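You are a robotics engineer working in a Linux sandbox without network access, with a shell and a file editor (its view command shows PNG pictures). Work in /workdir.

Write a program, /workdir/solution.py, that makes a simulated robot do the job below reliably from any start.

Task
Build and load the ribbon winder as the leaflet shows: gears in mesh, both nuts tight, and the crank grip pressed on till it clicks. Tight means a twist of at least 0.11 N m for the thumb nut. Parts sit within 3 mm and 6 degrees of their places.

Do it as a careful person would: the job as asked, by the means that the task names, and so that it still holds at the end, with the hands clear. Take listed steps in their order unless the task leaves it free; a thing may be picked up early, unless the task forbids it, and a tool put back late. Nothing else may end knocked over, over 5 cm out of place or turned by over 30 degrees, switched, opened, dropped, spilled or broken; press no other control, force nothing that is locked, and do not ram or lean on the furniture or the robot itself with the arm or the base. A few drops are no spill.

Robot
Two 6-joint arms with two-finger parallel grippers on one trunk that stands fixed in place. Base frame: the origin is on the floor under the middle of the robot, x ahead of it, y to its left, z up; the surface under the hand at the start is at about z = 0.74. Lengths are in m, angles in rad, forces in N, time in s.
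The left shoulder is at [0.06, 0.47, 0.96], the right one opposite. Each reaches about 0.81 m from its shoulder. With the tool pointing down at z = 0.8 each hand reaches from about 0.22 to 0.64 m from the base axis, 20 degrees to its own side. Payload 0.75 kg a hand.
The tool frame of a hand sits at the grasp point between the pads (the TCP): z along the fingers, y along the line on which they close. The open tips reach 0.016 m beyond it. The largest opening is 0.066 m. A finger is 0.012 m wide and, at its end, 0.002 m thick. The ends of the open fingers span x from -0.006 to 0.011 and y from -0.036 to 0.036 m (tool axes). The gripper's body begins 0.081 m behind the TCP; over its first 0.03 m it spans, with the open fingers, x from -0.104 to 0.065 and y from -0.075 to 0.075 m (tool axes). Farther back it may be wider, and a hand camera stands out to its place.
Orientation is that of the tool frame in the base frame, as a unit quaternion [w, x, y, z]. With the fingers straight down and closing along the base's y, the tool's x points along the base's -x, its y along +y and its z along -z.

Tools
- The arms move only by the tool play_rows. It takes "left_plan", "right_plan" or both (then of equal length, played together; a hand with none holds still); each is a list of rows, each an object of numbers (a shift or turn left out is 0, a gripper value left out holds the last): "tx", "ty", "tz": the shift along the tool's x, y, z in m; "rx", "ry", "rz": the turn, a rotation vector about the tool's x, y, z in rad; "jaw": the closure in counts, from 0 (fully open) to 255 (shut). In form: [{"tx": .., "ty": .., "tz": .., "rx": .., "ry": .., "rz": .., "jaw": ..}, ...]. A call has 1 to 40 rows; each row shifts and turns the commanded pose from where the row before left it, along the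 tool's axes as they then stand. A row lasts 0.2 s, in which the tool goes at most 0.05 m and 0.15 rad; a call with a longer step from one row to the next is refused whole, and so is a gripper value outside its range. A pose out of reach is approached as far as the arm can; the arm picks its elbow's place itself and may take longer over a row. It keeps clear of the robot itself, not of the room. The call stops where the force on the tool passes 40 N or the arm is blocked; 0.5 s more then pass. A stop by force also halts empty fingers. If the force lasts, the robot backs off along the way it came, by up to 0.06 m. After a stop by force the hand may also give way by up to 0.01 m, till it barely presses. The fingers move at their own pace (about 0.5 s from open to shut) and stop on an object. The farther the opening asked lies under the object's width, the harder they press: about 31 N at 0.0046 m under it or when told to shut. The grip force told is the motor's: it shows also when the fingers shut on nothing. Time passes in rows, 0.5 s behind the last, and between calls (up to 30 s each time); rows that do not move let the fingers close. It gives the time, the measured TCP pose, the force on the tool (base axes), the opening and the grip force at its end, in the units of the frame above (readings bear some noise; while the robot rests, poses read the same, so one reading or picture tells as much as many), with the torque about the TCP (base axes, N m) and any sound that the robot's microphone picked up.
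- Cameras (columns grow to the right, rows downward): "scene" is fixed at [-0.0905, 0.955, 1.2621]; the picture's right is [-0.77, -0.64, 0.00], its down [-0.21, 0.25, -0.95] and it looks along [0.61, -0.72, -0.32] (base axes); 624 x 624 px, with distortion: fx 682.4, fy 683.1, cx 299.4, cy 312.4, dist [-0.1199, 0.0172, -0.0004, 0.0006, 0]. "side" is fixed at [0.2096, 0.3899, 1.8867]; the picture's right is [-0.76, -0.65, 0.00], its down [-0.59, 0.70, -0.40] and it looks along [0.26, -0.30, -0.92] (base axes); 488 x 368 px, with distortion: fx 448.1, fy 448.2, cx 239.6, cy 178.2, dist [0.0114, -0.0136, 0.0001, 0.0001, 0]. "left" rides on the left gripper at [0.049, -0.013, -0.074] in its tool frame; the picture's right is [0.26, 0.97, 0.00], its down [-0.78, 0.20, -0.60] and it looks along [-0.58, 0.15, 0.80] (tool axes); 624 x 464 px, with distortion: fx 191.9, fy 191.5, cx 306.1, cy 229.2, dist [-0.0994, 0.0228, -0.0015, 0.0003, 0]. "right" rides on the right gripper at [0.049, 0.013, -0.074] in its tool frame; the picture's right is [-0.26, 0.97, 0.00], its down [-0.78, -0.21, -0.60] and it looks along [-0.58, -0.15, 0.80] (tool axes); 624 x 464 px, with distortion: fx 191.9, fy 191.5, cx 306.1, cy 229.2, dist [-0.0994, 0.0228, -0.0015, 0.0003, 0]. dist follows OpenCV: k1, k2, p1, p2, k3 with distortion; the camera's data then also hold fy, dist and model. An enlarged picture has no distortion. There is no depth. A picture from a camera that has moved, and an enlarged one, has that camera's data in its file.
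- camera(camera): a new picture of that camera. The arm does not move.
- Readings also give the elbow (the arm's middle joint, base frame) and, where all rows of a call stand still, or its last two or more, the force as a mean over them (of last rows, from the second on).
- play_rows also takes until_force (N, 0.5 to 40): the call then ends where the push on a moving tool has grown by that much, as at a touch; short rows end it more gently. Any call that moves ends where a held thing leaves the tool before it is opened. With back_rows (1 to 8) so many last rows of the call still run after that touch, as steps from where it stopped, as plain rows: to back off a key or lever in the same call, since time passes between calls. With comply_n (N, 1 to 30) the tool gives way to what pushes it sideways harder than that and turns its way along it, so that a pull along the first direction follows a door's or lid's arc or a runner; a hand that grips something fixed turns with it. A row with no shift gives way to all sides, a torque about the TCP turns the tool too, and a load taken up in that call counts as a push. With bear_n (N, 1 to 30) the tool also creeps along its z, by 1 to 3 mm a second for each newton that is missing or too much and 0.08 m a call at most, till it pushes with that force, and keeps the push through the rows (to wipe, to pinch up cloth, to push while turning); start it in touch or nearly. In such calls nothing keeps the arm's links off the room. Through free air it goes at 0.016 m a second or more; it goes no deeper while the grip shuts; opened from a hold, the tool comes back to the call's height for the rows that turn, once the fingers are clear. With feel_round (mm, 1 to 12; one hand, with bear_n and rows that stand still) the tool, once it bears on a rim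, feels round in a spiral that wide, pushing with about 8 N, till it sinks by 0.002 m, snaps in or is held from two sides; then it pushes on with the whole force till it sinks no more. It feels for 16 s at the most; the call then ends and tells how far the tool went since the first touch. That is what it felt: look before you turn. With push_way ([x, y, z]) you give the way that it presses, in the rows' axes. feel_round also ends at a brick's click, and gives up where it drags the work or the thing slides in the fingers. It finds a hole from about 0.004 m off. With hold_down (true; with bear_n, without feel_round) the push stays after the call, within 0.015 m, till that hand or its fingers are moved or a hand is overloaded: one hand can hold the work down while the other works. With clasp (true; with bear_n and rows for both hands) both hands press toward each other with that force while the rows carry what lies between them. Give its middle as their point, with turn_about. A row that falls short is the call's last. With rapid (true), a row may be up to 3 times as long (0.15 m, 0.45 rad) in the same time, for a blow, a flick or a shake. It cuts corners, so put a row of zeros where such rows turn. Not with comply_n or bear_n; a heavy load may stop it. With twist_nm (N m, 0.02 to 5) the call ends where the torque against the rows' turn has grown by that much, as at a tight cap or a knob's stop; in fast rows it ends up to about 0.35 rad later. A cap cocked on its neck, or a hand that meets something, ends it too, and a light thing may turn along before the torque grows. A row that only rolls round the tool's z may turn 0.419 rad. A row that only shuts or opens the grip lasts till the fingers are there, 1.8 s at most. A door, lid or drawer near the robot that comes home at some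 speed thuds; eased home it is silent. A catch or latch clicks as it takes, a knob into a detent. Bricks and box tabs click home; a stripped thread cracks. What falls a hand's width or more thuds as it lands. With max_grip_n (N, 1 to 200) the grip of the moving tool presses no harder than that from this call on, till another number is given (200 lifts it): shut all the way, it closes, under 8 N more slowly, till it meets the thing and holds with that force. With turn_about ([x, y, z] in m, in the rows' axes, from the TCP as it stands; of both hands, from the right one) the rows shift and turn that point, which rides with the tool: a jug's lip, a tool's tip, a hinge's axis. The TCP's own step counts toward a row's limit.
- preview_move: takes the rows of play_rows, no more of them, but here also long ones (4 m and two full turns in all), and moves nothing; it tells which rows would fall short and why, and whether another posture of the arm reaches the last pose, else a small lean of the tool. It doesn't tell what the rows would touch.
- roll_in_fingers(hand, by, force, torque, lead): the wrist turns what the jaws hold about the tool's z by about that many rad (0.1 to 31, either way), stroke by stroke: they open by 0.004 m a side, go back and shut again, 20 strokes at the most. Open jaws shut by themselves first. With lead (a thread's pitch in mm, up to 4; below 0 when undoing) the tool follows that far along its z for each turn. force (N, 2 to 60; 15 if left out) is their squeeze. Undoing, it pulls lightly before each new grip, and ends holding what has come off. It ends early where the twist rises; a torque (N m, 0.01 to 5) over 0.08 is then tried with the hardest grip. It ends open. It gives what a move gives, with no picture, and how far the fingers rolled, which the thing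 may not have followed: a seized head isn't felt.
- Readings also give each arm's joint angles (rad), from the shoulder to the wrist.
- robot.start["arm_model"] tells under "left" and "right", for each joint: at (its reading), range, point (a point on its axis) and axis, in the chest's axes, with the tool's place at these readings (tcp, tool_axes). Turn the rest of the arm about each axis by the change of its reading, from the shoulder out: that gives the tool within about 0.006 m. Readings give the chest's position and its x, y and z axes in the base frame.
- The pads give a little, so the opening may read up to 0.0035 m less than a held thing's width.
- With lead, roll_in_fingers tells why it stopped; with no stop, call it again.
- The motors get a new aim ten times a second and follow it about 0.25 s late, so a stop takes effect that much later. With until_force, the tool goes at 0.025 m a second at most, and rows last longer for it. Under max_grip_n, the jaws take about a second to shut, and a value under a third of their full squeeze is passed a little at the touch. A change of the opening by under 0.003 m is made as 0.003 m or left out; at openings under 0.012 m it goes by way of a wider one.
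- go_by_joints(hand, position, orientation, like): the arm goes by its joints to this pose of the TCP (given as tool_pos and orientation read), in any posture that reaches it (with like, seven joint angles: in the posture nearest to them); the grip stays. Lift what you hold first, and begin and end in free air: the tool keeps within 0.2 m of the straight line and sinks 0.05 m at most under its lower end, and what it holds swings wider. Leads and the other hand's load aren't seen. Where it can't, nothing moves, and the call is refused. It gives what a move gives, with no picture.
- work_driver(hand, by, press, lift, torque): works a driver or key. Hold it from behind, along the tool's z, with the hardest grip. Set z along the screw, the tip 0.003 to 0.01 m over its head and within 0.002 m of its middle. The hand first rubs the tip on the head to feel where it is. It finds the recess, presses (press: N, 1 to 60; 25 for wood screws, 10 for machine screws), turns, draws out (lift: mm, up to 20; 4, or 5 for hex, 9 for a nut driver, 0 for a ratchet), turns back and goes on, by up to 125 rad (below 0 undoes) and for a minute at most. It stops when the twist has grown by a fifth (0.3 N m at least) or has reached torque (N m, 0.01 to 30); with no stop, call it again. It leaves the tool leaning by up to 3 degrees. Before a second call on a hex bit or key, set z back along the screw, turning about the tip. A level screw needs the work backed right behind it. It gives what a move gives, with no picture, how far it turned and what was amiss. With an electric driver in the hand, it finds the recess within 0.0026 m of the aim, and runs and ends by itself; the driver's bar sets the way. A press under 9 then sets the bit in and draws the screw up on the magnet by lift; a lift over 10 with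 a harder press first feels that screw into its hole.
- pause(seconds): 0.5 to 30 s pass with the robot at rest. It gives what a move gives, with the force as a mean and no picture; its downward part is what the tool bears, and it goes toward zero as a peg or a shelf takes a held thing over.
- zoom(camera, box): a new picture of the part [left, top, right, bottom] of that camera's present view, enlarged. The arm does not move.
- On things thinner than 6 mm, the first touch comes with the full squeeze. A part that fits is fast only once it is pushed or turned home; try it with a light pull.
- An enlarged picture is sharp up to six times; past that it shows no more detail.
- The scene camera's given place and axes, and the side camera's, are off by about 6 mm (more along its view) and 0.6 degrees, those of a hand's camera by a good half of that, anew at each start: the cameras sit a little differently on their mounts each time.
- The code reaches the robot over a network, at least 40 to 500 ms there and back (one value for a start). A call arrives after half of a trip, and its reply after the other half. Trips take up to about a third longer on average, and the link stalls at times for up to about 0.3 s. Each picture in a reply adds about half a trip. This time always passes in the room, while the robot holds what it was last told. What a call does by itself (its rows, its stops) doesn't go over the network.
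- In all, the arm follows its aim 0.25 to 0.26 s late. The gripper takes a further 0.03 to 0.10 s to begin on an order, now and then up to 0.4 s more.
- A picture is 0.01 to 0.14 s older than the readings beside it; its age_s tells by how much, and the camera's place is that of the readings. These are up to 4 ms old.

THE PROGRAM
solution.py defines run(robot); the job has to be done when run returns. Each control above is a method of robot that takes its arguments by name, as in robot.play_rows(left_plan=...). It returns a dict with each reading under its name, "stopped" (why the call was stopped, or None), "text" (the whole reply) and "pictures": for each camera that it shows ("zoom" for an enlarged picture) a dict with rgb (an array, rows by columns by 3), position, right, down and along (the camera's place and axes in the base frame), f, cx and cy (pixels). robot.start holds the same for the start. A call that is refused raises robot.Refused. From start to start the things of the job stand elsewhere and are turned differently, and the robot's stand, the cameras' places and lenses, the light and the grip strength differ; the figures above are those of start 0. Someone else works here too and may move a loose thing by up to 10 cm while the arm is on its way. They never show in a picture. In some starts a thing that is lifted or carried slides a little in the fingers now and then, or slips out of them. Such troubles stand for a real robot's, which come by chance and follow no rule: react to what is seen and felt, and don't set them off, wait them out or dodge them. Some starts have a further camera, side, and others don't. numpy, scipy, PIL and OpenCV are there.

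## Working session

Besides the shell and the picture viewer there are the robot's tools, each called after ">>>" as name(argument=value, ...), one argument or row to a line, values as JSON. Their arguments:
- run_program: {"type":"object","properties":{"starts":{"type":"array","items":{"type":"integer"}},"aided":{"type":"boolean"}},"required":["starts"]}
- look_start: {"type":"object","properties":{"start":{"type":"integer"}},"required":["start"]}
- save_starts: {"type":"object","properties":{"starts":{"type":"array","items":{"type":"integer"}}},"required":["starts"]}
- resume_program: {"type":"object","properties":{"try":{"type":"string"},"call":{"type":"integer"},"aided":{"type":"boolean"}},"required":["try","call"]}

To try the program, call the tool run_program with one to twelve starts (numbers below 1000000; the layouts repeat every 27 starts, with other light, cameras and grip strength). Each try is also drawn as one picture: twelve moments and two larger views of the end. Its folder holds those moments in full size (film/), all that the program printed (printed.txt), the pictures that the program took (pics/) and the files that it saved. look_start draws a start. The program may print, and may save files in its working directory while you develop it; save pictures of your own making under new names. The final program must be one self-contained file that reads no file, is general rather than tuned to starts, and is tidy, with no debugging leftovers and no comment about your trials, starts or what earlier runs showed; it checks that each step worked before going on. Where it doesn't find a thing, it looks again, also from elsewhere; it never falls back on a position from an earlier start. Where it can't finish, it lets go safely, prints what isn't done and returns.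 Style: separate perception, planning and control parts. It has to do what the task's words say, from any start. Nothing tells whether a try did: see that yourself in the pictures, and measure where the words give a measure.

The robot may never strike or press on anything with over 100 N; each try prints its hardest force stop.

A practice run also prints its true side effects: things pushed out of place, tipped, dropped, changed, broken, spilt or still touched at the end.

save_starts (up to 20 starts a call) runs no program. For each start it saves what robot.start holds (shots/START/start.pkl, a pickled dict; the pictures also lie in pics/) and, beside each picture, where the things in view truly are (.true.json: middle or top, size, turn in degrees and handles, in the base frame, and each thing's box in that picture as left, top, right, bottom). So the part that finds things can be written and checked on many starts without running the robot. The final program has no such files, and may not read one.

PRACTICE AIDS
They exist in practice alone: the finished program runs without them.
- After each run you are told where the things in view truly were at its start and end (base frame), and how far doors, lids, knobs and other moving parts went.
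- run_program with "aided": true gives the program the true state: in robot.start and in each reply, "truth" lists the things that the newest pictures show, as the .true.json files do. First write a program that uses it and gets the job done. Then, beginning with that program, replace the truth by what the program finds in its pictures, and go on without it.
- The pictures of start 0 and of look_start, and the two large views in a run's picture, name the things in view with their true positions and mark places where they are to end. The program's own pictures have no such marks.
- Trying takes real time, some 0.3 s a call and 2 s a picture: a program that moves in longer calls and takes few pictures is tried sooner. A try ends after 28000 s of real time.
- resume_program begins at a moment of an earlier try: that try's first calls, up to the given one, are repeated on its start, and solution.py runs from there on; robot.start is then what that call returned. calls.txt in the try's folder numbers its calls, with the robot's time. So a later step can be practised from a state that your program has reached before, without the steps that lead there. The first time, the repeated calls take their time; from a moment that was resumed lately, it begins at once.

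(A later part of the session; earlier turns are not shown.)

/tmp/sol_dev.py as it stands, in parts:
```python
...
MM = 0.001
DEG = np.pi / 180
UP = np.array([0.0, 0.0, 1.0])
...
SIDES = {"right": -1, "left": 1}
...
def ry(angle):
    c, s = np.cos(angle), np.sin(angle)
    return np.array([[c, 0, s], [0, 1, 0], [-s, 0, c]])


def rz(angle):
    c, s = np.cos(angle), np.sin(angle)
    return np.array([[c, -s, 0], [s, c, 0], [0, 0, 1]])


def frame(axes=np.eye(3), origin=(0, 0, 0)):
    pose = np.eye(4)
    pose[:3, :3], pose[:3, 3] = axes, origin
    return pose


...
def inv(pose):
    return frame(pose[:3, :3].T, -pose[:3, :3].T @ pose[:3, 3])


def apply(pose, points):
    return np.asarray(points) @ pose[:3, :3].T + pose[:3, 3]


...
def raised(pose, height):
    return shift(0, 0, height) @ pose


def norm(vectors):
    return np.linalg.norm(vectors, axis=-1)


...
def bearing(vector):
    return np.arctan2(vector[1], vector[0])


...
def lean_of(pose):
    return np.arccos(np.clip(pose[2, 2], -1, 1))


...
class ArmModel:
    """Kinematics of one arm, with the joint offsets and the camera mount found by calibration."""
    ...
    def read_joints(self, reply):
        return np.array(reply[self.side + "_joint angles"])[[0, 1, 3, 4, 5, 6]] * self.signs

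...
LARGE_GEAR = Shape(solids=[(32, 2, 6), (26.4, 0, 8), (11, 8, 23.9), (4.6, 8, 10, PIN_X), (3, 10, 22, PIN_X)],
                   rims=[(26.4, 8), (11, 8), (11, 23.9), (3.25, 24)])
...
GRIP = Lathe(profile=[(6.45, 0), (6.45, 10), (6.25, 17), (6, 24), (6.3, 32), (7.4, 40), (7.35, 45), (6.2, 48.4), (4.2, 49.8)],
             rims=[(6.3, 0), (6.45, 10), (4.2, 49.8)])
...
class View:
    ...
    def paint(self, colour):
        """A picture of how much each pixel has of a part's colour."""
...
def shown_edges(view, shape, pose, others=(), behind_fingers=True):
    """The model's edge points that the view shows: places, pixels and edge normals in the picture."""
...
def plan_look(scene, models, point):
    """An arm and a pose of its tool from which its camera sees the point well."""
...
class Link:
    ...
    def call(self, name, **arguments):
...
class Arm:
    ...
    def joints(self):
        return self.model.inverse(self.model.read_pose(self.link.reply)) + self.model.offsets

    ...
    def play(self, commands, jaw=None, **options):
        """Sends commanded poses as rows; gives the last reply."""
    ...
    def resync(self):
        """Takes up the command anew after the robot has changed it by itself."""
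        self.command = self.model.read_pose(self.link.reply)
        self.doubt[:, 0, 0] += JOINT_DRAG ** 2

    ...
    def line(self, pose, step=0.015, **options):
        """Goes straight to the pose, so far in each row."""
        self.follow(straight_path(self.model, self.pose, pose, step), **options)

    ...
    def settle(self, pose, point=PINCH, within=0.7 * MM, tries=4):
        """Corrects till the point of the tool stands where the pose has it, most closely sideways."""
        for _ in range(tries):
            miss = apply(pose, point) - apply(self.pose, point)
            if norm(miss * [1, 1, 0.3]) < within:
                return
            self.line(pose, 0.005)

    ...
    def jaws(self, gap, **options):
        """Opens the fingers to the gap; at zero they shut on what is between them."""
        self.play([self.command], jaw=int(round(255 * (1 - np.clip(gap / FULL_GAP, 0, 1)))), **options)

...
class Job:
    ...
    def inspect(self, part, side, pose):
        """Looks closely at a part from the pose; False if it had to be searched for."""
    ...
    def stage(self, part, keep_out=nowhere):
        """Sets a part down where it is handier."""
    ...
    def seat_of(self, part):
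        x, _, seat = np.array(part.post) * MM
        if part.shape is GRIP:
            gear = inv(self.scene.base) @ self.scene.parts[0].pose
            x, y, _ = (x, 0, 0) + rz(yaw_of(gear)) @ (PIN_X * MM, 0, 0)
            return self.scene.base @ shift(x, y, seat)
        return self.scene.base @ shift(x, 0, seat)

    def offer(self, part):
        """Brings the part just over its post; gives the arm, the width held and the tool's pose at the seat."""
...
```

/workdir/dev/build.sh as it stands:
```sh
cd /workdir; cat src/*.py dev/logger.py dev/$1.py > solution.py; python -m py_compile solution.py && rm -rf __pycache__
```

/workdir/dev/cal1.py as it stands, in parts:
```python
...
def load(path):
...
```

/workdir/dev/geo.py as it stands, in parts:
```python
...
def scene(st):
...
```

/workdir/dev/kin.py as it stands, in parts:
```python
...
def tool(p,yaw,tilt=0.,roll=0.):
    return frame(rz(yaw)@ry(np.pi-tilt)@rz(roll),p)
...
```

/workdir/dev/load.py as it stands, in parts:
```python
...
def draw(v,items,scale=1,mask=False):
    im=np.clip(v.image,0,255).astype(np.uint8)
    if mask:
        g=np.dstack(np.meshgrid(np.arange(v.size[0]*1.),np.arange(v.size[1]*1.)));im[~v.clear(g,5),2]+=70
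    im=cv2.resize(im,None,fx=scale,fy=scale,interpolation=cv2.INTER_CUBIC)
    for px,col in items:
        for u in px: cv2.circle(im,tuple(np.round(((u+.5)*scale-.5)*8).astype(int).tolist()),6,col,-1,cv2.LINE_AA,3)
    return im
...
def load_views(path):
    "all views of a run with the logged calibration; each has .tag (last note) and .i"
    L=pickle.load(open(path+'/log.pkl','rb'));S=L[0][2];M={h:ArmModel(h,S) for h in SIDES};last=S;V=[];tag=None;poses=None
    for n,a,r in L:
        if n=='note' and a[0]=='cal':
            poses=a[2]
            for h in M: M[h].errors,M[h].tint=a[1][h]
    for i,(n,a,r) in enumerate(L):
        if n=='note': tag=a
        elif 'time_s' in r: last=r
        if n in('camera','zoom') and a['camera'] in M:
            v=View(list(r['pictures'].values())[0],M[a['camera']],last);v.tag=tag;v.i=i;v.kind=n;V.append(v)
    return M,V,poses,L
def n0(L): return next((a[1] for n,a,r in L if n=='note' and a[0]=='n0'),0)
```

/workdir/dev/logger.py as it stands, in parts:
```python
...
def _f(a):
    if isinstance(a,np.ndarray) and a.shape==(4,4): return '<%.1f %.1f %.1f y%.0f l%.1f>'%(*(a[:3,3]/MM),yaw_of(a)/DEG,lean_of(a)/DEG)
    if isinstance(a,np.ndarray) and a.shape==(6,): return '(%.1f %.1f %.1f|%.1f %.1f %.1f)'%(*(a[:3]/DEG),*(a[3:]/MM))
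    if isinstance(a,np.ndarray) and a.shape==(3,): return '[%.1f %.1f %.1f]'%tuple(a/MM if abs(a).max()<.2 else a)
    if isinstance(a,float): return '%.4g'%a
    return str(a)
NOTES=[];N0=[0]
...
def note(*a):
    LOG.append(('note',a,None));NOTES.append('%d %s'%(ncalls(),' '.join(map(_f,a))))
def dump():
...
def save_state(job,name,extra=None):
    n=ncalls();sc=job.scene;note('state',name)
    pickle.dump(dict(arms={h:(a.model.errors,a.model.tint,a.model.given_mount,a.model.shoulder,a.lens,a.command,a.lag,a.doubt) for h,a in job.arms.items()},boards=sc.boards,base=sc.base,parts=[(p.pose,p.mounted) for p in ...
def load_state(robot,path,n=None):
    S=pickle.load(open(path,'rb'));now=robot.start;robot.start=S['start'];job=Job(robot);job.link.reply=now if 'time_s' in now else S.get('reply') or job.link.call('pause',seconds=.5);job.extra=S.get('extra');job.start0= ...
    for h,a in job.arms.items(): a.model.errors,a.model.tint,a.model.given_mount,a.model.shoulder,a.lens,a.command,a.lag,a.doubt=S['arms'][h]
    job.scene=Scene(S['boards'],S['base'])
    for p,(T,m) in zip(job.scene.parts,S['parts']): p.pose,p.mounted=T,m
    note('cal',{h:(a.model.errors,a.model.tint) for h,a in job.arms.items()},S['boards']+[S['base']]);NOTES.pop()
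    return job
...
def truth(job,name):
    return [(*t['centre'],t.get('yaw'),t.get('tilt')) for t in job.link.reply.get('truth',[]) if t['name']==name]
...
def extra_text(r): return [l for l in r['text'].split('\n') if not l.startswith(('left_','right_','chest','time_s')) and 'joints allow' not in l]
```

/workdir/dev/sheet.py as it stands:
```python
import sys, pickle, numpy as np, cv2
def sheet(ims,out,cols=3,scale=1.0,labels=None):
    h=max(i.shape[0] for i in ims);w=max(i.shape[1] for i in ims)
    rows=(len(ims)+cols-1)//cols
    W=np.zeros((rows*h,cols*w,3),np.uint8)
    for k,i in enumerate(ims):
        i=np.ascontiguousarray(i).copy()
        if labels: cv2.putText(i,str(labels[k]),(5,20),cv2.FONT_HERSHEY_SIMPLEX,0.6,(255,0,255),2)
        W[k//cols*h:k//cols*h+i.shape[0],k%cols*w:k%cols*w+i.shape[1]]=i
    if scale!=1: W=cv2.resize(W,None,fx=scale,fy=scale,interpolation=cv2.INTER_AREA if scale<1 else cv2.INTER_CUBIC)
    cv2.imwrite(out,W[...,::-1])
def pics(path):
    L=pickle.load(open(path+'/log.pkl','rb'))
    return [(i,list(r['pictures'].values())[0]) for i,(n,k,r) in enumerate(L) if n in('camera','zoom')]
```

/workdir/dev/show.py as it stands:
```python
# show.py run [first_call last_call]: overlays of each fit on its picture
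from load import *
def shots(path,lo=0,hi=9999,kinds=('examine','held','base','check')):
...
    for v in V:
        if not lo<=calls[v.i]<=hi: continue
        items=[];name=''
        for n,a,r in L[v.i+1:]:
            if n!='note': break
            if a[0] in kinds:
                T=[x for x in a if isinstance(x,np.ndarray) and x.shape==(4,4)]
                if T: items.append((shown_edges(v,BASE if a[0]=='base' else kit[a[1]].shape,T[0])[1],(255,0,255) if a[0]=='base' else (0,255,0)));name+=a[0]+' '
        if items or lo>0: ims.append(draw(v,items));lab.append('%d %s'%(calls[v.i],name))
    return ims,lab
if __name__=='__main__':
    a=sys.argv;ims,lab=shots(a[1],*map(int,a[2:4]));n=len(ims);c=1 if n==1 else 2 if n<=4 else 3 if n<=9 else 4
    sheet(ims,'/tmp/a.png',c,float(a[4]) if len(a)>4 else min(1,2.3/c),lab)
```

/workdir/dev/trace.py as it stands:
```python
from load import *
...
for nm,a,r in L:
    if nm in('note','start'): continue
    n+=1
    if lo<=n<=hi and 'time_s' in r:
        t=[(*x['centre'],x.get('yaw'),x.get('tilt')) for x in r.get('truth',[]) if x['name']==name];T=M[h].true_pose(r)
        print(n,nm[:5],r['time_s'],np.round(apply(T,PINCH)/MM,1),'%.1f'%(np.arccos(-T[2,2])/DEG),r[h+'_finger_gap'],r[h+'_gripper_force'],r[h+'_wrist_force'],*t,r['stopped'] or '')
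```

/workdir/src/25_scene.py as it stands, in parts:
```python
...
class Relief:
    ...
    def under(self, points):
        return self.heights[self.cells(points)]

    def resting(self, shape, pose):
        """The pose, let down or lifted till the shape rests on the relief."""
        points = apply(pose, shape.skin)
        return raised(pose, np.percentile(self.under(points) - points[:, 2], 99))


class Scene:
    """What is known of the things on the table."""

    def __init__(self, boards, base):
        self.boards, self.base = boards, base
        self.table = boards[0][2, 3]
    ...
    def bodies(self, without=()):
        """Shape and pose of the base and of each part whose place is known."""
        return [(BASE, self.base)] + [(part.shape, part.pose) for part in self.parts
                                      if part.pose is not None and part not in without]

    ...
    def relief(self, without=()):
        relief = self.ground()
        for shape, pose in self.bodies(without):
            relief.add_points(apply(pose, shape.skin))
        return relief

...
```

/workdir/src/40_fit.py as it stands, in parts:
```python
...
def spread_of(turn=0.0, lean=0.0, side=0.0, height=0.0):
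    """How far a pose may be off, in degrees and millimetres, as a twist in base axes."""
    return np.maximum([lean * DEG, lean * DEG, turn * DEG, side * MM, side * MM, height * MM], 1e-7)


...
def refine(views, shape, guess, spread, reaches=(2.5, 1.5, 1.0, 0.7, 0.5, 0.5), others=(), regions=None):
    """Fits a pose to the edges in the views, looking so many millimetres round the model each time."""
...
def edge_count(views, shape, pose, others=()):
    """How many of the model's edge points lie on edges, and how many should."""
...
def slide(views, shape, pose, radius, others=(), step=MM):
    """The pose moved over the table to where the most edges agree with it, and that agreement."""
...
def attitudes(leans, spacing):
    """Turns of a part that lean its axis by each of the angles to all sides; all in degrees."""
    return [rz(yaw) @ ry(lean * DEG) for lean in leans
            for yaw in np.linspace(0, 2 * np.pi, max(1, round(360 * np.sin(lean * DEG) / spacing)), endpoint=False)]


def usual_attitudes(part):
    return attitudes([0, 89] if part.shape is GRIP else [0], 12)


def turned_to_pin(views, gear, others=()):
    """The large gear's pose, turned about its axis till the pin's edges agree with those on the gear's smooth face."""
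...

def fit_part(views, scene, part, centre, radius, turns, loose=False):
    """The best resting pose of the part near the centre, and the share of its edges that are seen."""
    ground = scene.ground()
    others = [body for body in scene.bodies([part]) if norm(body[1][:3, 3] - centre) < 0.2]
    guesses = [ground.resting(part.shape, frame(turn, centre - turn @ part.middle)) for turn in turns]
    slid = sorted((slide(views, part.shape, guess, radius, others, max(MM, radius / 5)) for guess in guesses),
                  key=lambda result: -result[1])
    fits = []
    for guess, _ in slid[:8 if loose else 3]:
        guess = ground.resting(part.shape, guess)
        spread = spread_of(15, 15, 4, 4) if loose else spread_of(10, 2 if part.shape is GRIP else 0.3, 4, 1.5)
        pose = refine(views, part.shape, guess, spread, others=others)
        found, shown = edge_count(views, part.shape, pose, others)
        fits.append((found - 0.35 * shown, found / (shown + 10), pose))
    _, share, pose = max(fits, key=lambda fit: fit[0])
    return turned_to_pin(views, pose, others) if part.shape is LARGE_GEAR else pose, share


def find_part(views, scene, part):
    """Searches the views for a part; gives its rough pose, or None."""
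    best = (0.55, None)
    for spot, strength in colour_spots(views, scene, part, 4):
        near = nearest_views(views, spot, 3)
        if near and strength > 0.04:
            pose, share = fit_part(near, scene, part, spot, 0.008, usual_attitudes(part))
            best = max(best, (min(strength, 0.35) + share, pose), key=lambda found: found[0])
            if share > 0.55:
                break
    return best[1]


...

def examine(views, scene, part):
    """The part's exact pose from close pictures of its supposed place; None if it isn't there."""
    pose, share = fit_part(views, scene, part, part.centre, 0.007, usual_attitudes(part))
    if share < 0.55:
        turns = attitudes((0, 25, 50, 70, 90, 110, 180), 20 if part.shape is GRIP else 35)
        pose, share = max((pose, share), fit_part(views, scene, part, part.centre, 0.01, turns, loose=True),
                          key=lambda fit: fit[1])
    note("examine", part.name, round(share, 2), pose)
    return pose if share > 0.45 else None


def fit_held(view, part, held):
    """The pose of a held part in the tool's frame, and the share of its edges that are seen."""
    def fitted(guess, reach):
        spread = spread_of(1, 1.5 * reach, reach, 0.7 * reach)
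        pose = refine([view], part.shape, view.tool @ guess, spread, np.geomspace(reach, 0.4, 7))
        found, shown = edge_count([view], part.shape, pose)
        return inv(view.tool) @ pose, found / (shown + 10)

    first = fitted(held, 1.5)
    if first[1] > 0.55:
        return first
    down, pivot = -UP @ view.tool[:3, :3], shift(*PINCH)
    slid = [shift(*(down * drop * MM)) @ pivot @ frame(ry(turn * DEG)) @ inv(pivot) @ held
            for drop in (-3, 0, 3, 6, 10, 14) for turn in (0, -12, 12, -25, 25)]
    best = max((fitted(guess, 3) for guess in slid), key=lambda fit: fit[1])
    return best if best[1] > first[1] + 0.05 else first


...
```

View /workdir/runs/020_start1/film.png

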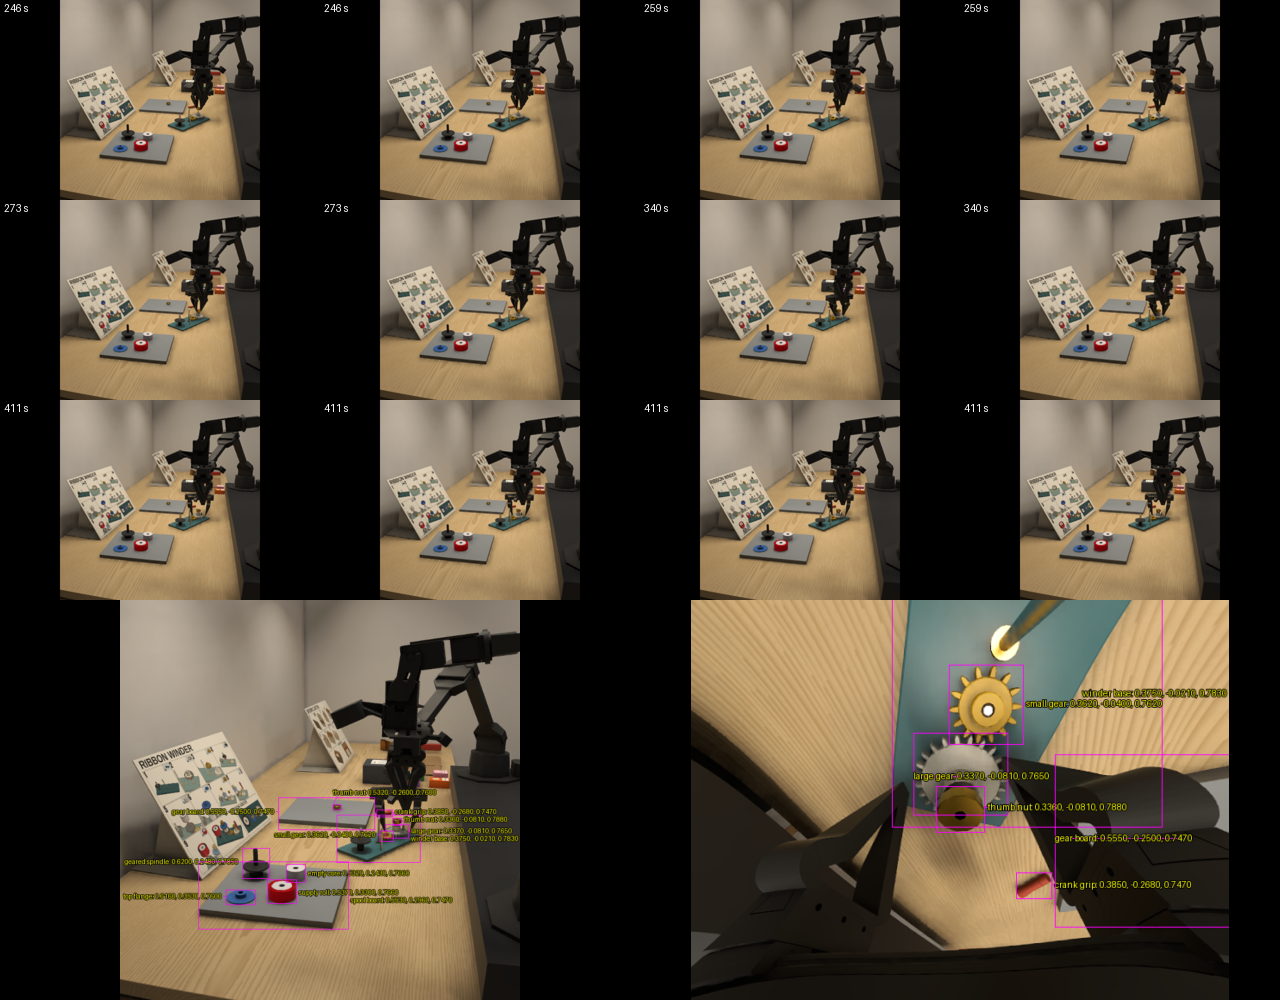

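```bash
cd /workdir; tail -8 runs/020_start1/calls.txt; ls runs/020_start1/film; python - <<'E'
import pickle
L=pickle.load(open('runs/020_start1/log.pkl','rb'))
for n,a,r in L[-7:]:
    if n in('roll_in_fingers','play_rows'): print(n,[l for l in r['text'].split('\n') if l.startswith(('right','time'))])
E
```

```text
138 272.6 s play_rows
139 272.8 s zoom
140 274.5 s play_rows
141 275.9 s play_rows
142 340.2 s roll_in_fingers
143 340.4 s zoom
144 410.8 s roll_in_fingers
145 411.0 s zoom
00_246s.png
01_246s.png
02_259s.png
03_259s.png
04_273s.png
05_273s.png
06_340s.png
07_340s.png
08_411s.png
09_411s.png
10_411s.png
11_411s.png
play_rows ['time_s: 274.5', 'right_tool_pos: [0.3326, -0.0737, 0.8047]', 'right_orientation: [0.0, 0.496, 0.867, 0.042]', 'right_wrist_force: [-0.3, -1.4, -9.6]', 'right_ft_torque: [0.09, -0.09, 0.03]', 'right_finger_gap: 0.0238', 'right_gripper_force: 27.9', 'right_joint angles: [0.965, 0.597, 0.0, 1.58, 0.01, 0.881, 1.997]', 'right_elbow: [0.184, -0.2911, 1.175]', "right joints allow a turn about the tool's z of: [1.047, -5.061]"]
play_rows ['time_s: 275.9', 'right_tool_pos: [0.3326, -0.0737, 0.8043]', 'right_orientation: [0.002, 0.496, 0.868, 0.041]', 'right_wrist_force: [-2.0, -3.4, 0.6]', 'right_ft_torque: [0.03, 0.13, 0.02]', 'right_finger_gap: 0.0238', 'right_gripper_force: 28.0', 'right_joint angles: [0.967, 0.597, 0.0, 1.58, 0.007, 0.881, 1.998]', 'right_elbow: [0.184, -0.291, 1.174]', "right joints allow a turn about the tool's z of: [1.047, -5.061]"]
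roll_in_fingers ['time_s: 340.2', 'right_tool_pos: [0.3299, -0.0732, 0.7781]', 'right_orientation: [-0.008, 0.473, 0.881, 0.032]', 'right_wrist_force: [-6.5, -4.8, 12.1]', 'right_ft_torque: [-0.05, 0.06, -0.06]', 'right_finger_gap: 0.0464', 'right_gripper_force: 9.8', 'right_joint angles: [0.963, 0.658, 0.0, 1.573, 0.033, 0.85, 1.927]', 'right_elbow: [0.1921, -0.2811, 1.161]']
roll_in_fingers ['time_s: 410.8', 'right_tool_pos: [0.3307, -0.0743, 0.7789]', 'right_orientation: [-0.034, 0.733, 0.679, 0.028]', 'right_wrist_force: [1.4, 2.7, 0.9]', 'right_mean force: [1.42, 3.78, 2.16]', 'right_ft_torque: [-0.11, 0.13, -0.04]', 'right_finger_gap: 0.0659', 'right_gripper_force: 0.0', 'right_joint angles: [0.948, 0.651, 0.0, 1.583, 0.073, 0.838, 2.548]', 'right_elbow: [0.1941, -0.2839, 1.1631]']
```

```bash
cd /workdir; cat > dev/e15.py <<'E'
@guarded
def run(robot):
    job=load_state(robot,'/workdir/runs/018_start1/state_offer.pkl');side,width,held,seated,rise=job.extra;a=job.arms[side];p=job.scene.parts[6]
    def st(n): print(n,job.link.reply['time_s'],_f(apply(inv(job.seat_of(p))@a.pose,held[:3,3])-rise*UP),'%.3f'%a.joints[5],a.force,a.gap,job.link.reply[side+'_ft_torque'][2],truth(job,'thumb nut')[0],extra_text(job.link.reply) or '')
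    def roll(by,step=.41,**o):
        n=int(abs(by)/step)+1;r=job.link.call('play_rows',**{side+'_plan':[{'rz':by/n}]*n},**o);a.command=a.command@frame(rz(by))
        if r['stopped']: a.resync()
        return r['stopped']
    d=-2.6-a.joints[5];roll(d);seated=seated@frame(rz(d));a.settle(raised(seated,rise+.001));st('0')
    for z in (-4,-8,-12): a.line(raised(seated,rise+z*MM),.003,free=False);st('down')
    for i in range(12):
        s=roll(2.6-a.joints[5],twist_nm=.12);st('turn')
        if s: break
        a.jaws(.034);a.line(raised(a.pose,0),free=False) if i==0 else a.play([raised(a.command,-.0006)]);roll(-2.6-a.joints[5]);a.jaws(0)
    save_state(job,'down',job.extra)
    a.jaws(.034);roll(-1-a.joints[5]);a.jaws(0)
    for i in range(14): roll(.015 if i<10 else .1);st('t')
E
sh dev/build.sh e15
```

```text
(no output)
```

>>> resume_program(
  try="018_start1",
  call=126,
  aided=true,
)

```text
start 1: the program ran to its end; ended at 346 s after 58 calls; force stops 0; side effects: winder nut0 is still touched; picture: runs/021_start1/film.png
truly, at the start (base frame, m): winder base middle [0.545, 0.011, 0.783], turned -114.0 degrees; large gear middle [0.615, -0.205, 0.766], turned -90.0 degrees; small gear middle [0.62, -0.31, 0.763], turned -90.0 degrees; geared spindle middle [0.62, 0.248, 0.785], turned -88.0 degrees; empty core middle [0.532, 0.243, 0.766], turned -96.0 degrees; top flange middle [0.616, 0.353, 0.76], turned -88.0 degrees; supply roll middle [0.537, 0.33, 0.766], turned -104.0 degrees; thumb nut middle [0.44, -0.257, 0.76], turned -3.0 degrees; thumb nut middle [0.532, -0.26, 0.76], turned -123.0 degrees; crank grip middle [0.385, -0.268, 0.747], turned -176.0 degrees; gear board middle [0.555, -0.25, 0.747], turned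 -90.0 degrees; spool board middle [0.553, 0.296, 0.747], turned -88.0 degrees
truly, at the end (base frame, m): winder base middle [0.376, -0.015, 0.783], turned -124.0 degrees; large gear middle [0.336, -0.075, 0.765], turned -79.0 degrees; small gear middle [0.363, -0.035, 0.762], turned -46.0 degrees; geared spindle middle [0.62, 0.248, 0.785], turned -88.0 degrees; empty core middle [0.532, 0.243, 0.766], turned -96.0 degrees; top flange middle [0.616, 0.353, 0.76], turned -88.0 degrees; supply roll middle [0.537, 0.33, 0.766], turned -104.0 degrees; thumb nut middle [0.336, -0.075, 0.784], turned 162.0 degrees; thumb nut middle [0.532, -0.26, 0.76], turned -123.0 degrees; crank grip middle [0.385, -0.268, 0.747], turned -176.0 degrees; gear board middle [0.555, -0.25, 0.747], turned -90.0 degrees; spool board middle [0.553, 0.296, 0.747], turned -88.0 degrees
6, -0.076, 0.797, 178.0, 3) 
down 252.5 [-1.7 -0.7 -4.1] -2.604 [ 0.1  0.2 -1.7] 0.0238 0.03 (0.337, -0.075, 0.792, 178.0, 3) 
down 254.4 [-2.1 -0.3 -4.8] -2.611 [2.  1.  3.1] 0.0238 -0.04 (0.337, -0.075, 0.791, 178.0, 3) 
down 256.5 [-1.5 -0.2 -7.2] -2.605 [-4.1 -5.7 -2.3] 0.0238 -0.01 (0.337, -0.076, 0.789, 179.0, 0) 
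turn 259.8 [-1.2 0.0 -6.9] 2.592 [-3.8 -4.1  0.2] 0.0238 0.01 (0.337, -0.076, 0.788, -118.0, 0) 
turn 270.1 [-1.9 -0.2 -5.9] 2.585 [-1.3 -0.3  0.1] 0.0234 0.02 (0.337, -0.076, 0.788, -49.0, 0) 
turn 279.8 [-2.4 -1.2 -6.5] 2.576 [0.8 2.1 0.4] 0.0238 0.02 (0.336, -0.076, 0.787, 16.0, 0) 
turn 291.0 [-1.3 -0.5 -6.3] 2.587 [-2.2 -1.1 -0.8] 0.0234 0.02 (0.336, -0.076, 0.786, 86.0, 0) 
turn 301.2 [-1.5 -1.0 -6.6] 2.587 [-0.3 -0.6 -0.4] 0.0238 0.0 (0.336, -0.077, 0.786, 152.0, 0) 
turn 311.6 [-3.3 -2.1 -6.5] 2.585 [ 0.   1.2 -0.5] 0.0234 0.0 (0.336, -0.075, 0.785, -137.0, 0) 
turn 321.5 [-3.0 -1.8 -6.8] 2.587 [-0.1  1.5 -0.6] 0.0238 0.04 (0.336, -0.075, 0.784, -73.0, 0) 
turn 330.0 [-0.3 0.1 -6.7] -0.322 [0.2 1.6 0.7] 0.0234 -0.19 (0.336, -0.075, 0.784, 163.0, 0) ['stopped in row 8 (right hand): the torque grew by the amount asked; the commanded pose is now the measured one']
t 334.1 [-0.9 0.3 -6.5] -0.999 [0.6 0.4 0.3] 0.0234 0.1 (0.336, -0.075, 0.784, 163.0, 0) 
t 335.0 [-0.9 0.4 -6.5] -0.982 [ 0.6 -0.2 -0.1] 0.0234 0.21 (0.336, -0.075, 0.784, 162.0, 0) 
t 335.8 [-0.9 0.4 -6.5] -0.970 [ 2.8  3.8 -0.5] 0.0234 0.21 (0.336, -0.075, 0.784, 162.0, 0) 
t 336.7 [-0.8 0.4 -6.5] -0.949 [1.1 0.7 1. ] 0.0234 0.26 (0.336, -0.075, 0.784, 162.0, 0) 
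t 337.6 [-0.8 0.4 -6.5] -0.943 [-1.  -3.9 -0.3] 0.0234 0.31 (0.336, -0.075, 0.784, 162.0, 0) 
t 338.5 [-0.7 0.3 -6.4] -0.929 [-1.5 -3.4 -0.2] 0.0234 0.24 (0.336, -0.075, 0.784, 162.0, 0) 
t 339.5 [-0.8 0.4 -6.4] -0.909 [ 0.  -0.2  1. ] 0.0234 0.23 (0.336, -0.075, 0.784, 162.0, 0) 
t 340.3 [-0.7 0.5 -6.4] -0.890 [1.7 0.2 0.6] 0.0234 0.25 (0.336, -0.075, 0.784, 162.0, 0) 
t 341.3 [-0.8 0.4 -6.4] -0.882 [0.8 2.2 0.5] 0.0234 0.18 (0.336, -0.075, 0.784, 162.0, 0) 
t 342.2 [-0.6 0.5 -6.4] -0.861 [2.2 2.6 2.2] 0.0234 0.17 (0.336, -0.075, 0.784, 162.0, 0) 
t 343.1 [-0.5 0.6 -6.5] -0.768 [-0.1 -0.8  2.7] 0.0234 0.24 (0.336, -0.075, 0.784, 162.0, 0) 
t 343.9 [0.7 1.2 -6.7] -0.671 [ 0.2 -0.9  3.5] 0.0238 0.15 (0.336, -0.075, 0.784, 162.0, 0) 
t 344.9 [1.7 1.5 -6.7] -0.567 [ 1.  -2.1  4.5] 0.023 0.24 (0.336, -0.075, 0.784, 162.0, 0) 
t 345.8 [2.8 1.8 -7.3] -0.466 [-1.8 -5.2  9.6] 0.0226 0.24 (0.336, -0.075, 0.784, 162.0, 0)
```

```bash
cd /workdir; cat > dev/e16.py <<'E'
@guarded
def run(robot):
    job=load_state(robot,'/workdir/runs/012_start1/state_small.pkl',112);p=job.scene.parts[7];g=job.scene.parts[0]
    side,pose=plan_look(job.scene,job.models,g.centre);job.inspect(g,side,pose);note('gear',g.pose,truth(job,g.name))
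    job.stage(p);note(p.pose,truth(job,p.name));save_state(job,'staged')
    a,width,held,seated,rise=job.offer(p);note(truth(job,p.name),job.seat_of(p),held)
    save_state(job,'offer',(a.side,width,held,seated,rise));print('\n'.join(NOTES))
E
sh dev/build.sh e16
```

```text
(no output)
```

>>> resume_program(
  try="012_start1",
  call=112,
  aided=true,
)

```text
start 1: the program ran to its end; ended at 354 s after 55 calls; force stops 0; side effects: none; picture: runs/022_start1/film.png
truly, at the start (base frame, m): winder base middle [0.545, 0.011, 0.783], turned -114.0 degrees; large gear middle [0.615, -0.205, 0.766], turned -90.0 degrees; small gear middle [0.62, -0.31, 0.763], turned -90.0 degrees; geared spindle middle [0.62, 0.248, 0.785], turned -88.0 degrees; empty core middle [0.532, 0.243, 0.766], turned -96.0 degrees; top flange middle [0.616, 0.353, 0.76], turned -88.0 degrees; supply roll middle [0.537, 0.33, 0.766], turned -104.0 degrees; thumb nut middle [0.44, -0.257, 0.76], turned -3.0 degrees; thumb nut middle [0.532, -0.26, 0.76], turned -123.0 degrees; crank grip middle [0.385, -0.268, 0.747], turned -176.0 degrees; gear board middle [0.555, -0.25, 0.747], turned -90.0 degrees; spool board middle [0.553, 0.296, 0.747], turned -88.0 degrees
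truly, at the end (base frame, m): winder base middle [0.376, -0.015, 0.783], turned -124.0 degrees; large gear middle [0.337, -0.076, 0.765], turned -79.0 degrees; small gear middle [0.363, -0.035, 0.762], turned -45.0 degrees; geared spindle middle [0.62, 0.248, 0.785], turned -88.0 degrees; empty core middle [0.532, 0.243, 0.766], turned -96.0 degrees; top flange middle [0.616, 0.353, 0.76], turned -88.0 degrees; supply roll middle [0.537, 0.33, 0.766], turned -104.0 degrees; thumb nut middle [0.44, -0.257, 0.76], turned -3.0 degrees; thumb nut middle [0.532, -0.26, 0.76], turned -123.0 degrees; crank grip middle [0.266, -0.002, 0.747], turned -149.0 degrees; gear board middle [0.555, -0.25, 0.747], turned -90.0 degrees; spool board middle [0.553, 0.296, 0.747], turned -88.0 degrees
Traceback (most recent call last):
  File "solution.py", line 1729, in run
    try: f(Logger(robot))
         ~^^^^^^^^^^^^^^^
  File "solution.py", line 1740, in run
    a,width,held,seated,rise=job.offer(p);note(truth(job,p.name),job.seat_of(p),held)
                             ~~~~~~~~~^^^
  File "solution.py", line 1665, in offer
    self.stage(part)
    ~~~~~~~~~~^^^^^^
  File "solution.py", line 1601, in stage
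    move, arm, held = self.take(part, lambda: plan_staging(self.scene, self.models, part, keep_out))
                      ~~~~~~~~~^^^^^^^^^^^^^^^^^^^^^^^^^^^^^^^^^^^^^^^^^^^^^^^^^^^^^^^^^^^^^^^^^^^^^
  File "solution.py", line 1574, in take
    raise Trouble(f"the fingers did not get down to the {part.name}")
<run_path>.Trouble: the fingers did not get down to the crank grip
```

```bash
cd /workdir; cat runs/022_start1/notes.txt; python dev/show.py runs/022_start1 113 170; python dev/trace.py runs/022_start1 116 138 right 'crank grip'
```

```text
115 examine large gear 0.59 <332.3 -78.4 752.8 y-82 l0.4>
115 gear <332.3 -78.4 752.8 y-82 l0.4> [(0.337, -0.076, 0.765, -79.0, 0)]
118 examine crank grip 0.76 <398.6 -255.9 747.3 y-141 l88.6>
122 take crank grip (-0.0 -0.0 0.2|0.0 -0.1 0.3)
123 gap 0.0133
126 held crank grip 0.67 <281.5 5.3 760.9 y-103 l89.3>
128 lower 0.0004645
130 <282.7 8.0 746.6 y-137 l89.1> [(0.266, -0.002, 0.747, -149.0, 88)]
130 state staged
134 examine crank grip 0.42 <287.1 11.8 743.4 y-148 l70.7>
152 examine crank grip 0.72 <283.3 8.6 746.1 y-141 l89.8>
156 examine crank grip 0.64 <280.3 11.6 760.6 y32 l107.7>
165 take crank grip (0.2 0.4 -0.3|-1.4 1.5 -12.8)Traceback (most recent call last):
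  File "/workdir/dev/show.py", line 16, in <module>
    a=sys.argv;ims,lab=shots(a[1],*map(int,a[2:4]));n=len(ims);c=1 if n==1 else 2 if n<=4 else 3 if n<=9 else 4
                       ~~~~~^^^^^^^^^^^^^^^^^^^^^^^
  File "/workdir/dev/show.py", line 4, in shots
    M,V,poses,L=load_views(path);kit={p.name:p for p in make_kit()};ims=[];lab=[];calls=np.cumsum([l[0] not in('note','start') for l in L])+n0(L)
                ~~~~~~~~~~^^^^^^
  File "/workdir/dev/load.py", line 44, in load_views
    if n=='note' and a[0]=='cal':
                     ^^^^^^^^^^^
ValueError: The truth value of an array with more than one element is ambiguous. Use a.any() or a.all()
Traceback (most recent call last):
  File "/workdir/dev/trace.py", line 2, in <module>
    M,V,poses,L=load_views(sys.argv[1]);lo,hi=map(int,sys.argv[2:4]);n=n0(L);h=sys.argv[4];name=sys.argv[5] if len(sys.argv)>5 else None
                ~~~~~~~~~~^^^^^^^^^^^^^
  File "/workdir/dev/load.py", line 44, in load_views
    if n=='note' and a[0]=='cal':
                     ^^^^^^^^^^^
ValueError: The truth value of an array with more than one element is ambiguous. Use a.any() or a.all()
```

View /tmp/a.png

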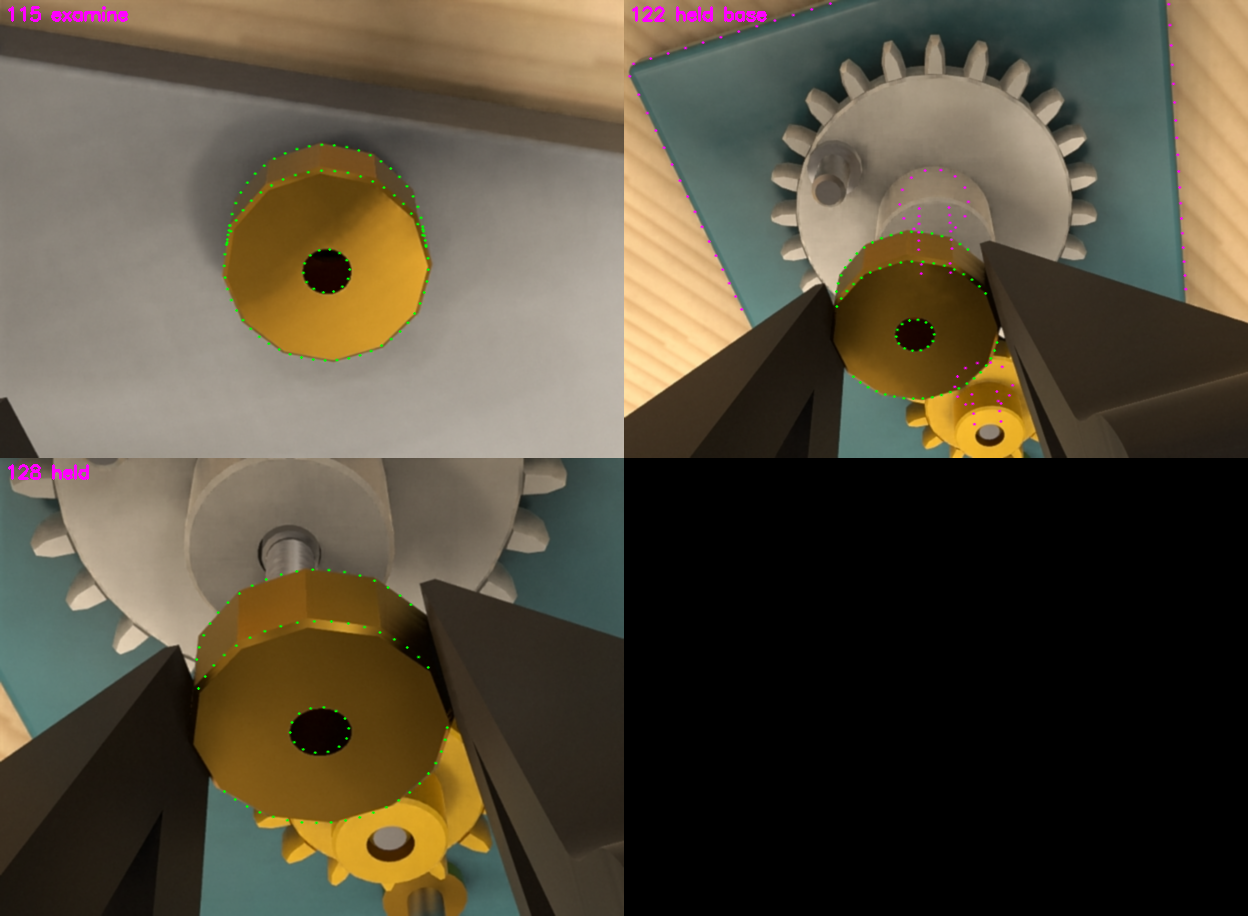

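```bash
cd /workdir; sed -i "s/    LOG.append(('note',a,None));NOTES/    a=a if isinstance(a[0],str) else ('-',*a)\n    LOG.append(('note',a,None));NOTES/" dev/logger.py; python - <<'E'
s=open('dev/load.py').read()
s=s.replace("L=pickle.load(open(path+'/log.pkl','rb'));S=L[0][2];M={h:ArmModel(h,S) for h in SIDES};last=S;V=[];tag","L=[l for l in pickle.load(open(path+'/log.pkl','rb')) if l[0]!='note' or isinstance(l[1][0],str)];S=L[0][2];M={h:ArmModel(h,S) for h in SIDES};last=S;V=[];tag")
open('dev/load.py','w').write(s)
s=open('dev/show.py').read().replace("if items or lo>0:","if items or (lo>0 and v.kind=='zoom'):")
open('dev/show.py','w').write(s)
E
python dev/show.py runs/022_start1 113 170 .66
```

```text
(no output)
```

View /tmp/a.png

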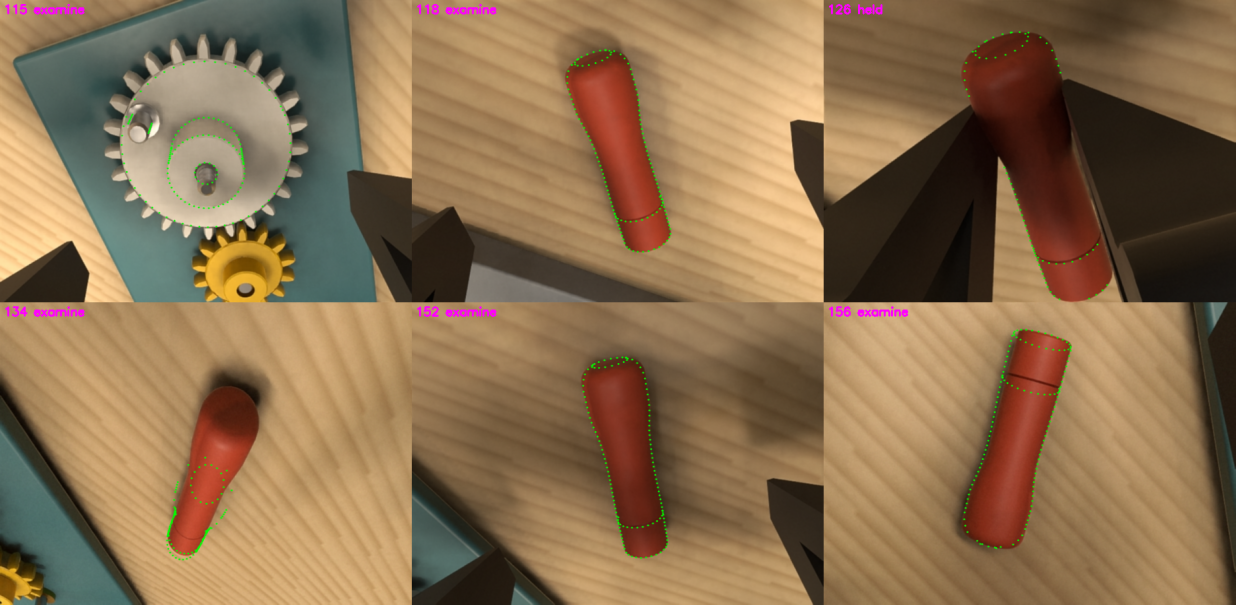

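```bash
cd /workdir; python - <<'E'
s=open('src/25_scene.py').read()
s=s.replace('''        return raised(pose, np.percentile(self.under(points) - points[:, 2], 99))
''','''        return raised(pose, np.percentile(self.under(points) - points[:, 2], 99))

    def bears(self, shape, pose):
        """Whether the shape would stay as it is when let down on the relief."""
        points = apply(self.resting(shape, pose), shape.skin)
        feet = points[points[:, 2] - self.under(points) < 1.5 * MM, :2]
        return cv2.pointPolygonTest(cv2.convexHull(np.float32(feet / MM)), points[:, :2].mean(0) / MM, True) > -3
''')
open('src/25_scene.py','w').write(s)
s=open('src/40_fit.py').read()
a=s.index('def fit_part(');b=s.index('def find_part(')
s=s[:a]+'''def fit_part(views, scene, part, centre, radius, turns, loose=False):
    """The best resting pose of the part near the centre, and the share of its edges that are seen.

    A loose fit lets the part lean freely, also on other things.
    """
    ground = scene.relief([part]) if loose else scene.ground()
    others = [body for body in scene.bodies([part]) if norm(body[1][:3, 3] - centre) < 0.2]
    regions = [view.paint(part.colour) for view in views] if part.shape is GRIP else None
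    guesses = [ground.resting(part.shape, frame(turn, centre - turn @ part.middle)) for turn in turns]
    slid = [slide(views, part.shape, guess, radius, others, max(MM, radius / 5)) for guess in guesses]
    fits = []
    for pose, _ in slid[:1] + sorted(slid[1:], key=lambda result: -result[1])[:8 if loose else 3]:
        level = spread_of(10, 2 if part.shape is GRIP else 0.3, 4, 1)
        for spread in [spread_of(15, 15, 4, 2), spread_of(5, 5, 3, 0.5)] if loose else [level]:
            pose = refine(views, part.shape, ground.resting(part.shape, pose), spread, others=others, regions=regions)
        found, shown = edge_count(views, part.shape, pose, others)
        if loose and not ground.bears(part.shape, pose):
            found *= 0.7
        fits.append((found - 0.35 * shown, found / (shown + 10), pose))
    _, share, pose = max(fits, key=lambda fit: fit[0])
    return turned_to_pin(views, pose, others) if part.shape is LARGE_GEAR else pose, share


'''+s[b:]
a=s.index('def examine(');b=s.index('def fit_held(')
s=s[:a]+'''
def examine(views, scene, part):
    """The part's exact pose from close pictures of its supposed place; None if it isn't there."""
    known = [part.pose[:3, :3]]
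    pose, share = fit_part(views, scene, part, part.centre, 0.007, known * (part.shape is GRIP) + usual_attitudes(part))
    if share < 0.6:
        turns = known + attitudes((0, 25, 50, 70, 90, 110, 180), 20 if part.shape is GRIP else 35)
        other, better = fit_part(views, scene, part, part.centre, 0.01, turns, loose=True)
        if better > share + 0.06:
            pose, share = other, better
    note("examine", part.name, round(share, 2), pose)
    return pose if share > 0.42 else None


'''+s[b:]
open('src/40_fit.py','w').write(s)
E
cat > dev/t.py <<'E'
from load import *
M,V,poses,L=load_views('runs/022_start1');calls=np.cumsum([l[0] not in('note','start') for l in L])+n0(L)
sc=Scene(poses[:2],poses[2]);p=sc.parts[7]
ims=[]
for v in V:
    if calls[v.i] in(134,152,156):
        p.pose=frame(rz(-137*DEG)@ry(89*DEG),(.2827,.008,.7466));t=time.time()
        T=examine([v],sc,p);print(calls[v.i],T[:3,3]*1000,bearing(T[:3,2])/DEG,lean_of(T)/DEG,edge_count([v],GRIP,T),time.time()-t)
        T,s=fit_part([v],sc,p,p.centre,.01,attitudes((0,25,50,70,90,110,180),20),True);print('  ',T[:3,3]*1000,bearing(T[:3,2])/DEG,lean_of(T)/DEG,s,time.time()-t)
E
python dev/t.py
```

```text
134 [282.11   8.52 746.31] -149.91717305528348 89.13490991799087 (np.float64(95.16582403963521), 127) 1.1173961162567139
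   [282.11   8.52 746.31] -149.91717305528348 89.13490991799087 0.6946410513841986 1.8633739948272705
152 [282.79   8.36 746.82] -150.31666424623026 88.630995680386 (np.float64(86.75201070601733), 131) 0.31975650787353516
   [283.03   8.47 746.17] -150.22552331109904 86.85903134909314 0.6884305824201837 1.111664056777954Traceback (most recent call last):
  File "/workdir/dev/t.py", line 8, in <module>
    T=examine([v],sc,p);print(calls[v.i],T[:3,3]*1000,bearing(T[:3,2])/DEG,lean_of(T)/DEG,edge_count([v],GRIP,T),time.time()-t)
                                         ~^^^^^^
TypeError: 'NoneType' object is not subscriptable
```

```bash
cd /workdir; cat > dev/t.py <<'E'
from load import *
M,V,poses,L=load_views('runs/022_start1');calls=np.cumsum([l[0] not in('note','start') for l in L])+n0(L)
sc=Scene(poses[:2],poses[2]);p=sc.parts[7]
ims=[]
for v in V:
    if calls[v.i] in(134,152,156):
        T=frame(rz(-150*DEG)@ry(89*DEG),(.2825,.0085,.7466));p.pose=T
        print(v.model.side,v.model.read_joints(v.reply),np.arccos(-v.tool[2,2])/DEG,v.eye,v.model.errors[:6]/DEG)
        U,s=fit_part([v],sc,p,p.centre,.007,[T[:3,:3]]+usual_attitudes(p));print(U[:3,3],s)
        ims.append(draw(v,[(shown_edges(v,GRIP,T)[1],(0,255,0)),(shown_edges(v,GRIP,U)[1],(0,0,255))]))
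        if calls[v.i]==156: ims.append(np.uint8(np.dstack([v.paint('red')*255]*3)))
sheet(ims,'/tmp/a.png',2,.7)
E
python dev/t.py; python dev/trace.py runs/022_start1 152 167 right 'crank grip'
```

```text
left [-1.45  1.01  0.97  0.77  1.61 -2.23] 49.52876904670614 [ 0.19 -0.06  0.83] [-0.13 -0.16  0.15 -0.77 -0.1   6.18]
[0.28 0.01 0.75] 0.723887753010266
right [ 1.16  0.79  1.29 -0.01  1.02  0.57] 1.3167335744309099 [ 0.22 -0.02  0.86] [-0.09  0.44 -0.71 -0.71  2.8  -1.44]
[0.28 0.01 0.75] 0.6764866523574675
left [-1.35  0.83  1.24  0.6   1.36  0.88] 35.30644298453972 [0.26 0.03 0.9 ] [-0.13 -0.16  0.15 -0.77 -0.1   6.18]
[0.28 0.01 0.75] 0.7275534335410647
153 play_ 319.5 [ 298.  -448.  1003.3] 1.5 0.0659 0.1 [3.1, 0.2, 2.8] (0.266, -0.002, 0.747, -149.0, 88) 
154 play_ 320.4 [ 298.  -448.1 1003.2] 1.5 0.0659 0.1 [3.2, 0.2, 3.5] (0.266, -0.002, 0.747, -149.0, 88) 
155 play_ 325.7 [ 297.7 -448.3 1002.8] 1.5 0.0659 0.0 [1.8, -0.2, 0.8] (0.266, -0.002, 0.747, -149.0, 88) 
157 play_ 336.5 [ 297.4 -448.3 1002.5] 1.5 0.0659 0.0 [1.5, -0.1, 0.6] (0.266, -0.002, 0.747, -149.0, 88) 
158 play_ 337.6 [ 296.5 -448.8 1002.6] 1.3 0.03 0.0 [-1.7, 0.0, -1.1] (0.266, -0.002, 0.747, -149.0, 88) 
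159 play_ 342.3 [251.1  -8.1 767.3] 17.9 0.03 0.0 [-0.8, -2.3, -0.1] (0.266, -0.002, 0.747, -149.0, 88) 
160 play_ 343.8 [250.7  -8.  767.2] 17.7 0.03 0.0 [-0.6, 0.7, -1.5] (0.266, -0.002, 0.747, -149.0, 88) 
161 play_ 345.3 [251.6  -8.1 767.2] 17.7 0.03 0.1 [0.3, 0.9, -2.1] (0.266, -0.002, 0.747, -149.0, 88) 
162 play_ 346.8 [252.5  -9.  769.9] 17.4 0.03 0.1 [0.6, 2.3, -0.9] (0.266, -0.002, 0.747, -149.0, 88) 
163 play_ 348.3 [251.6  -7.1 771.8] 17.9 0.03 0.2 [0.0, -2.2, -1.4] (0.266, -0.002, 0.747, -149.0, 88) 
164 play_ 349.8 [253.1  -7.1 763.7] 18.2 0.03 0.1 [-0.2, 1.3, 2.5] (0.266, -0.002, 0.747, -149.0, 88) 
165 play_ 351.3 [254.1  -9.4 761. ] 18.0 0.03 0.0 [-1.2, -3.9, 2.7] (0.266, -0.002, 0.747, -149.0, 88) 
166 play_ 352.1 [254.  -10.2 759.9] 17.8 0.03 0.0 [-1.9, -4.7, 1.1] (0.266, -0.002, 0.747, -149.0, 88) 
167 play_ 354.4 [252.9 -15.9 794.6] 16.9 0.03 0.1 [-0.5, -0.7, -2.1] (0.266, -0.002, 0.747, -149.0, 88) 
```

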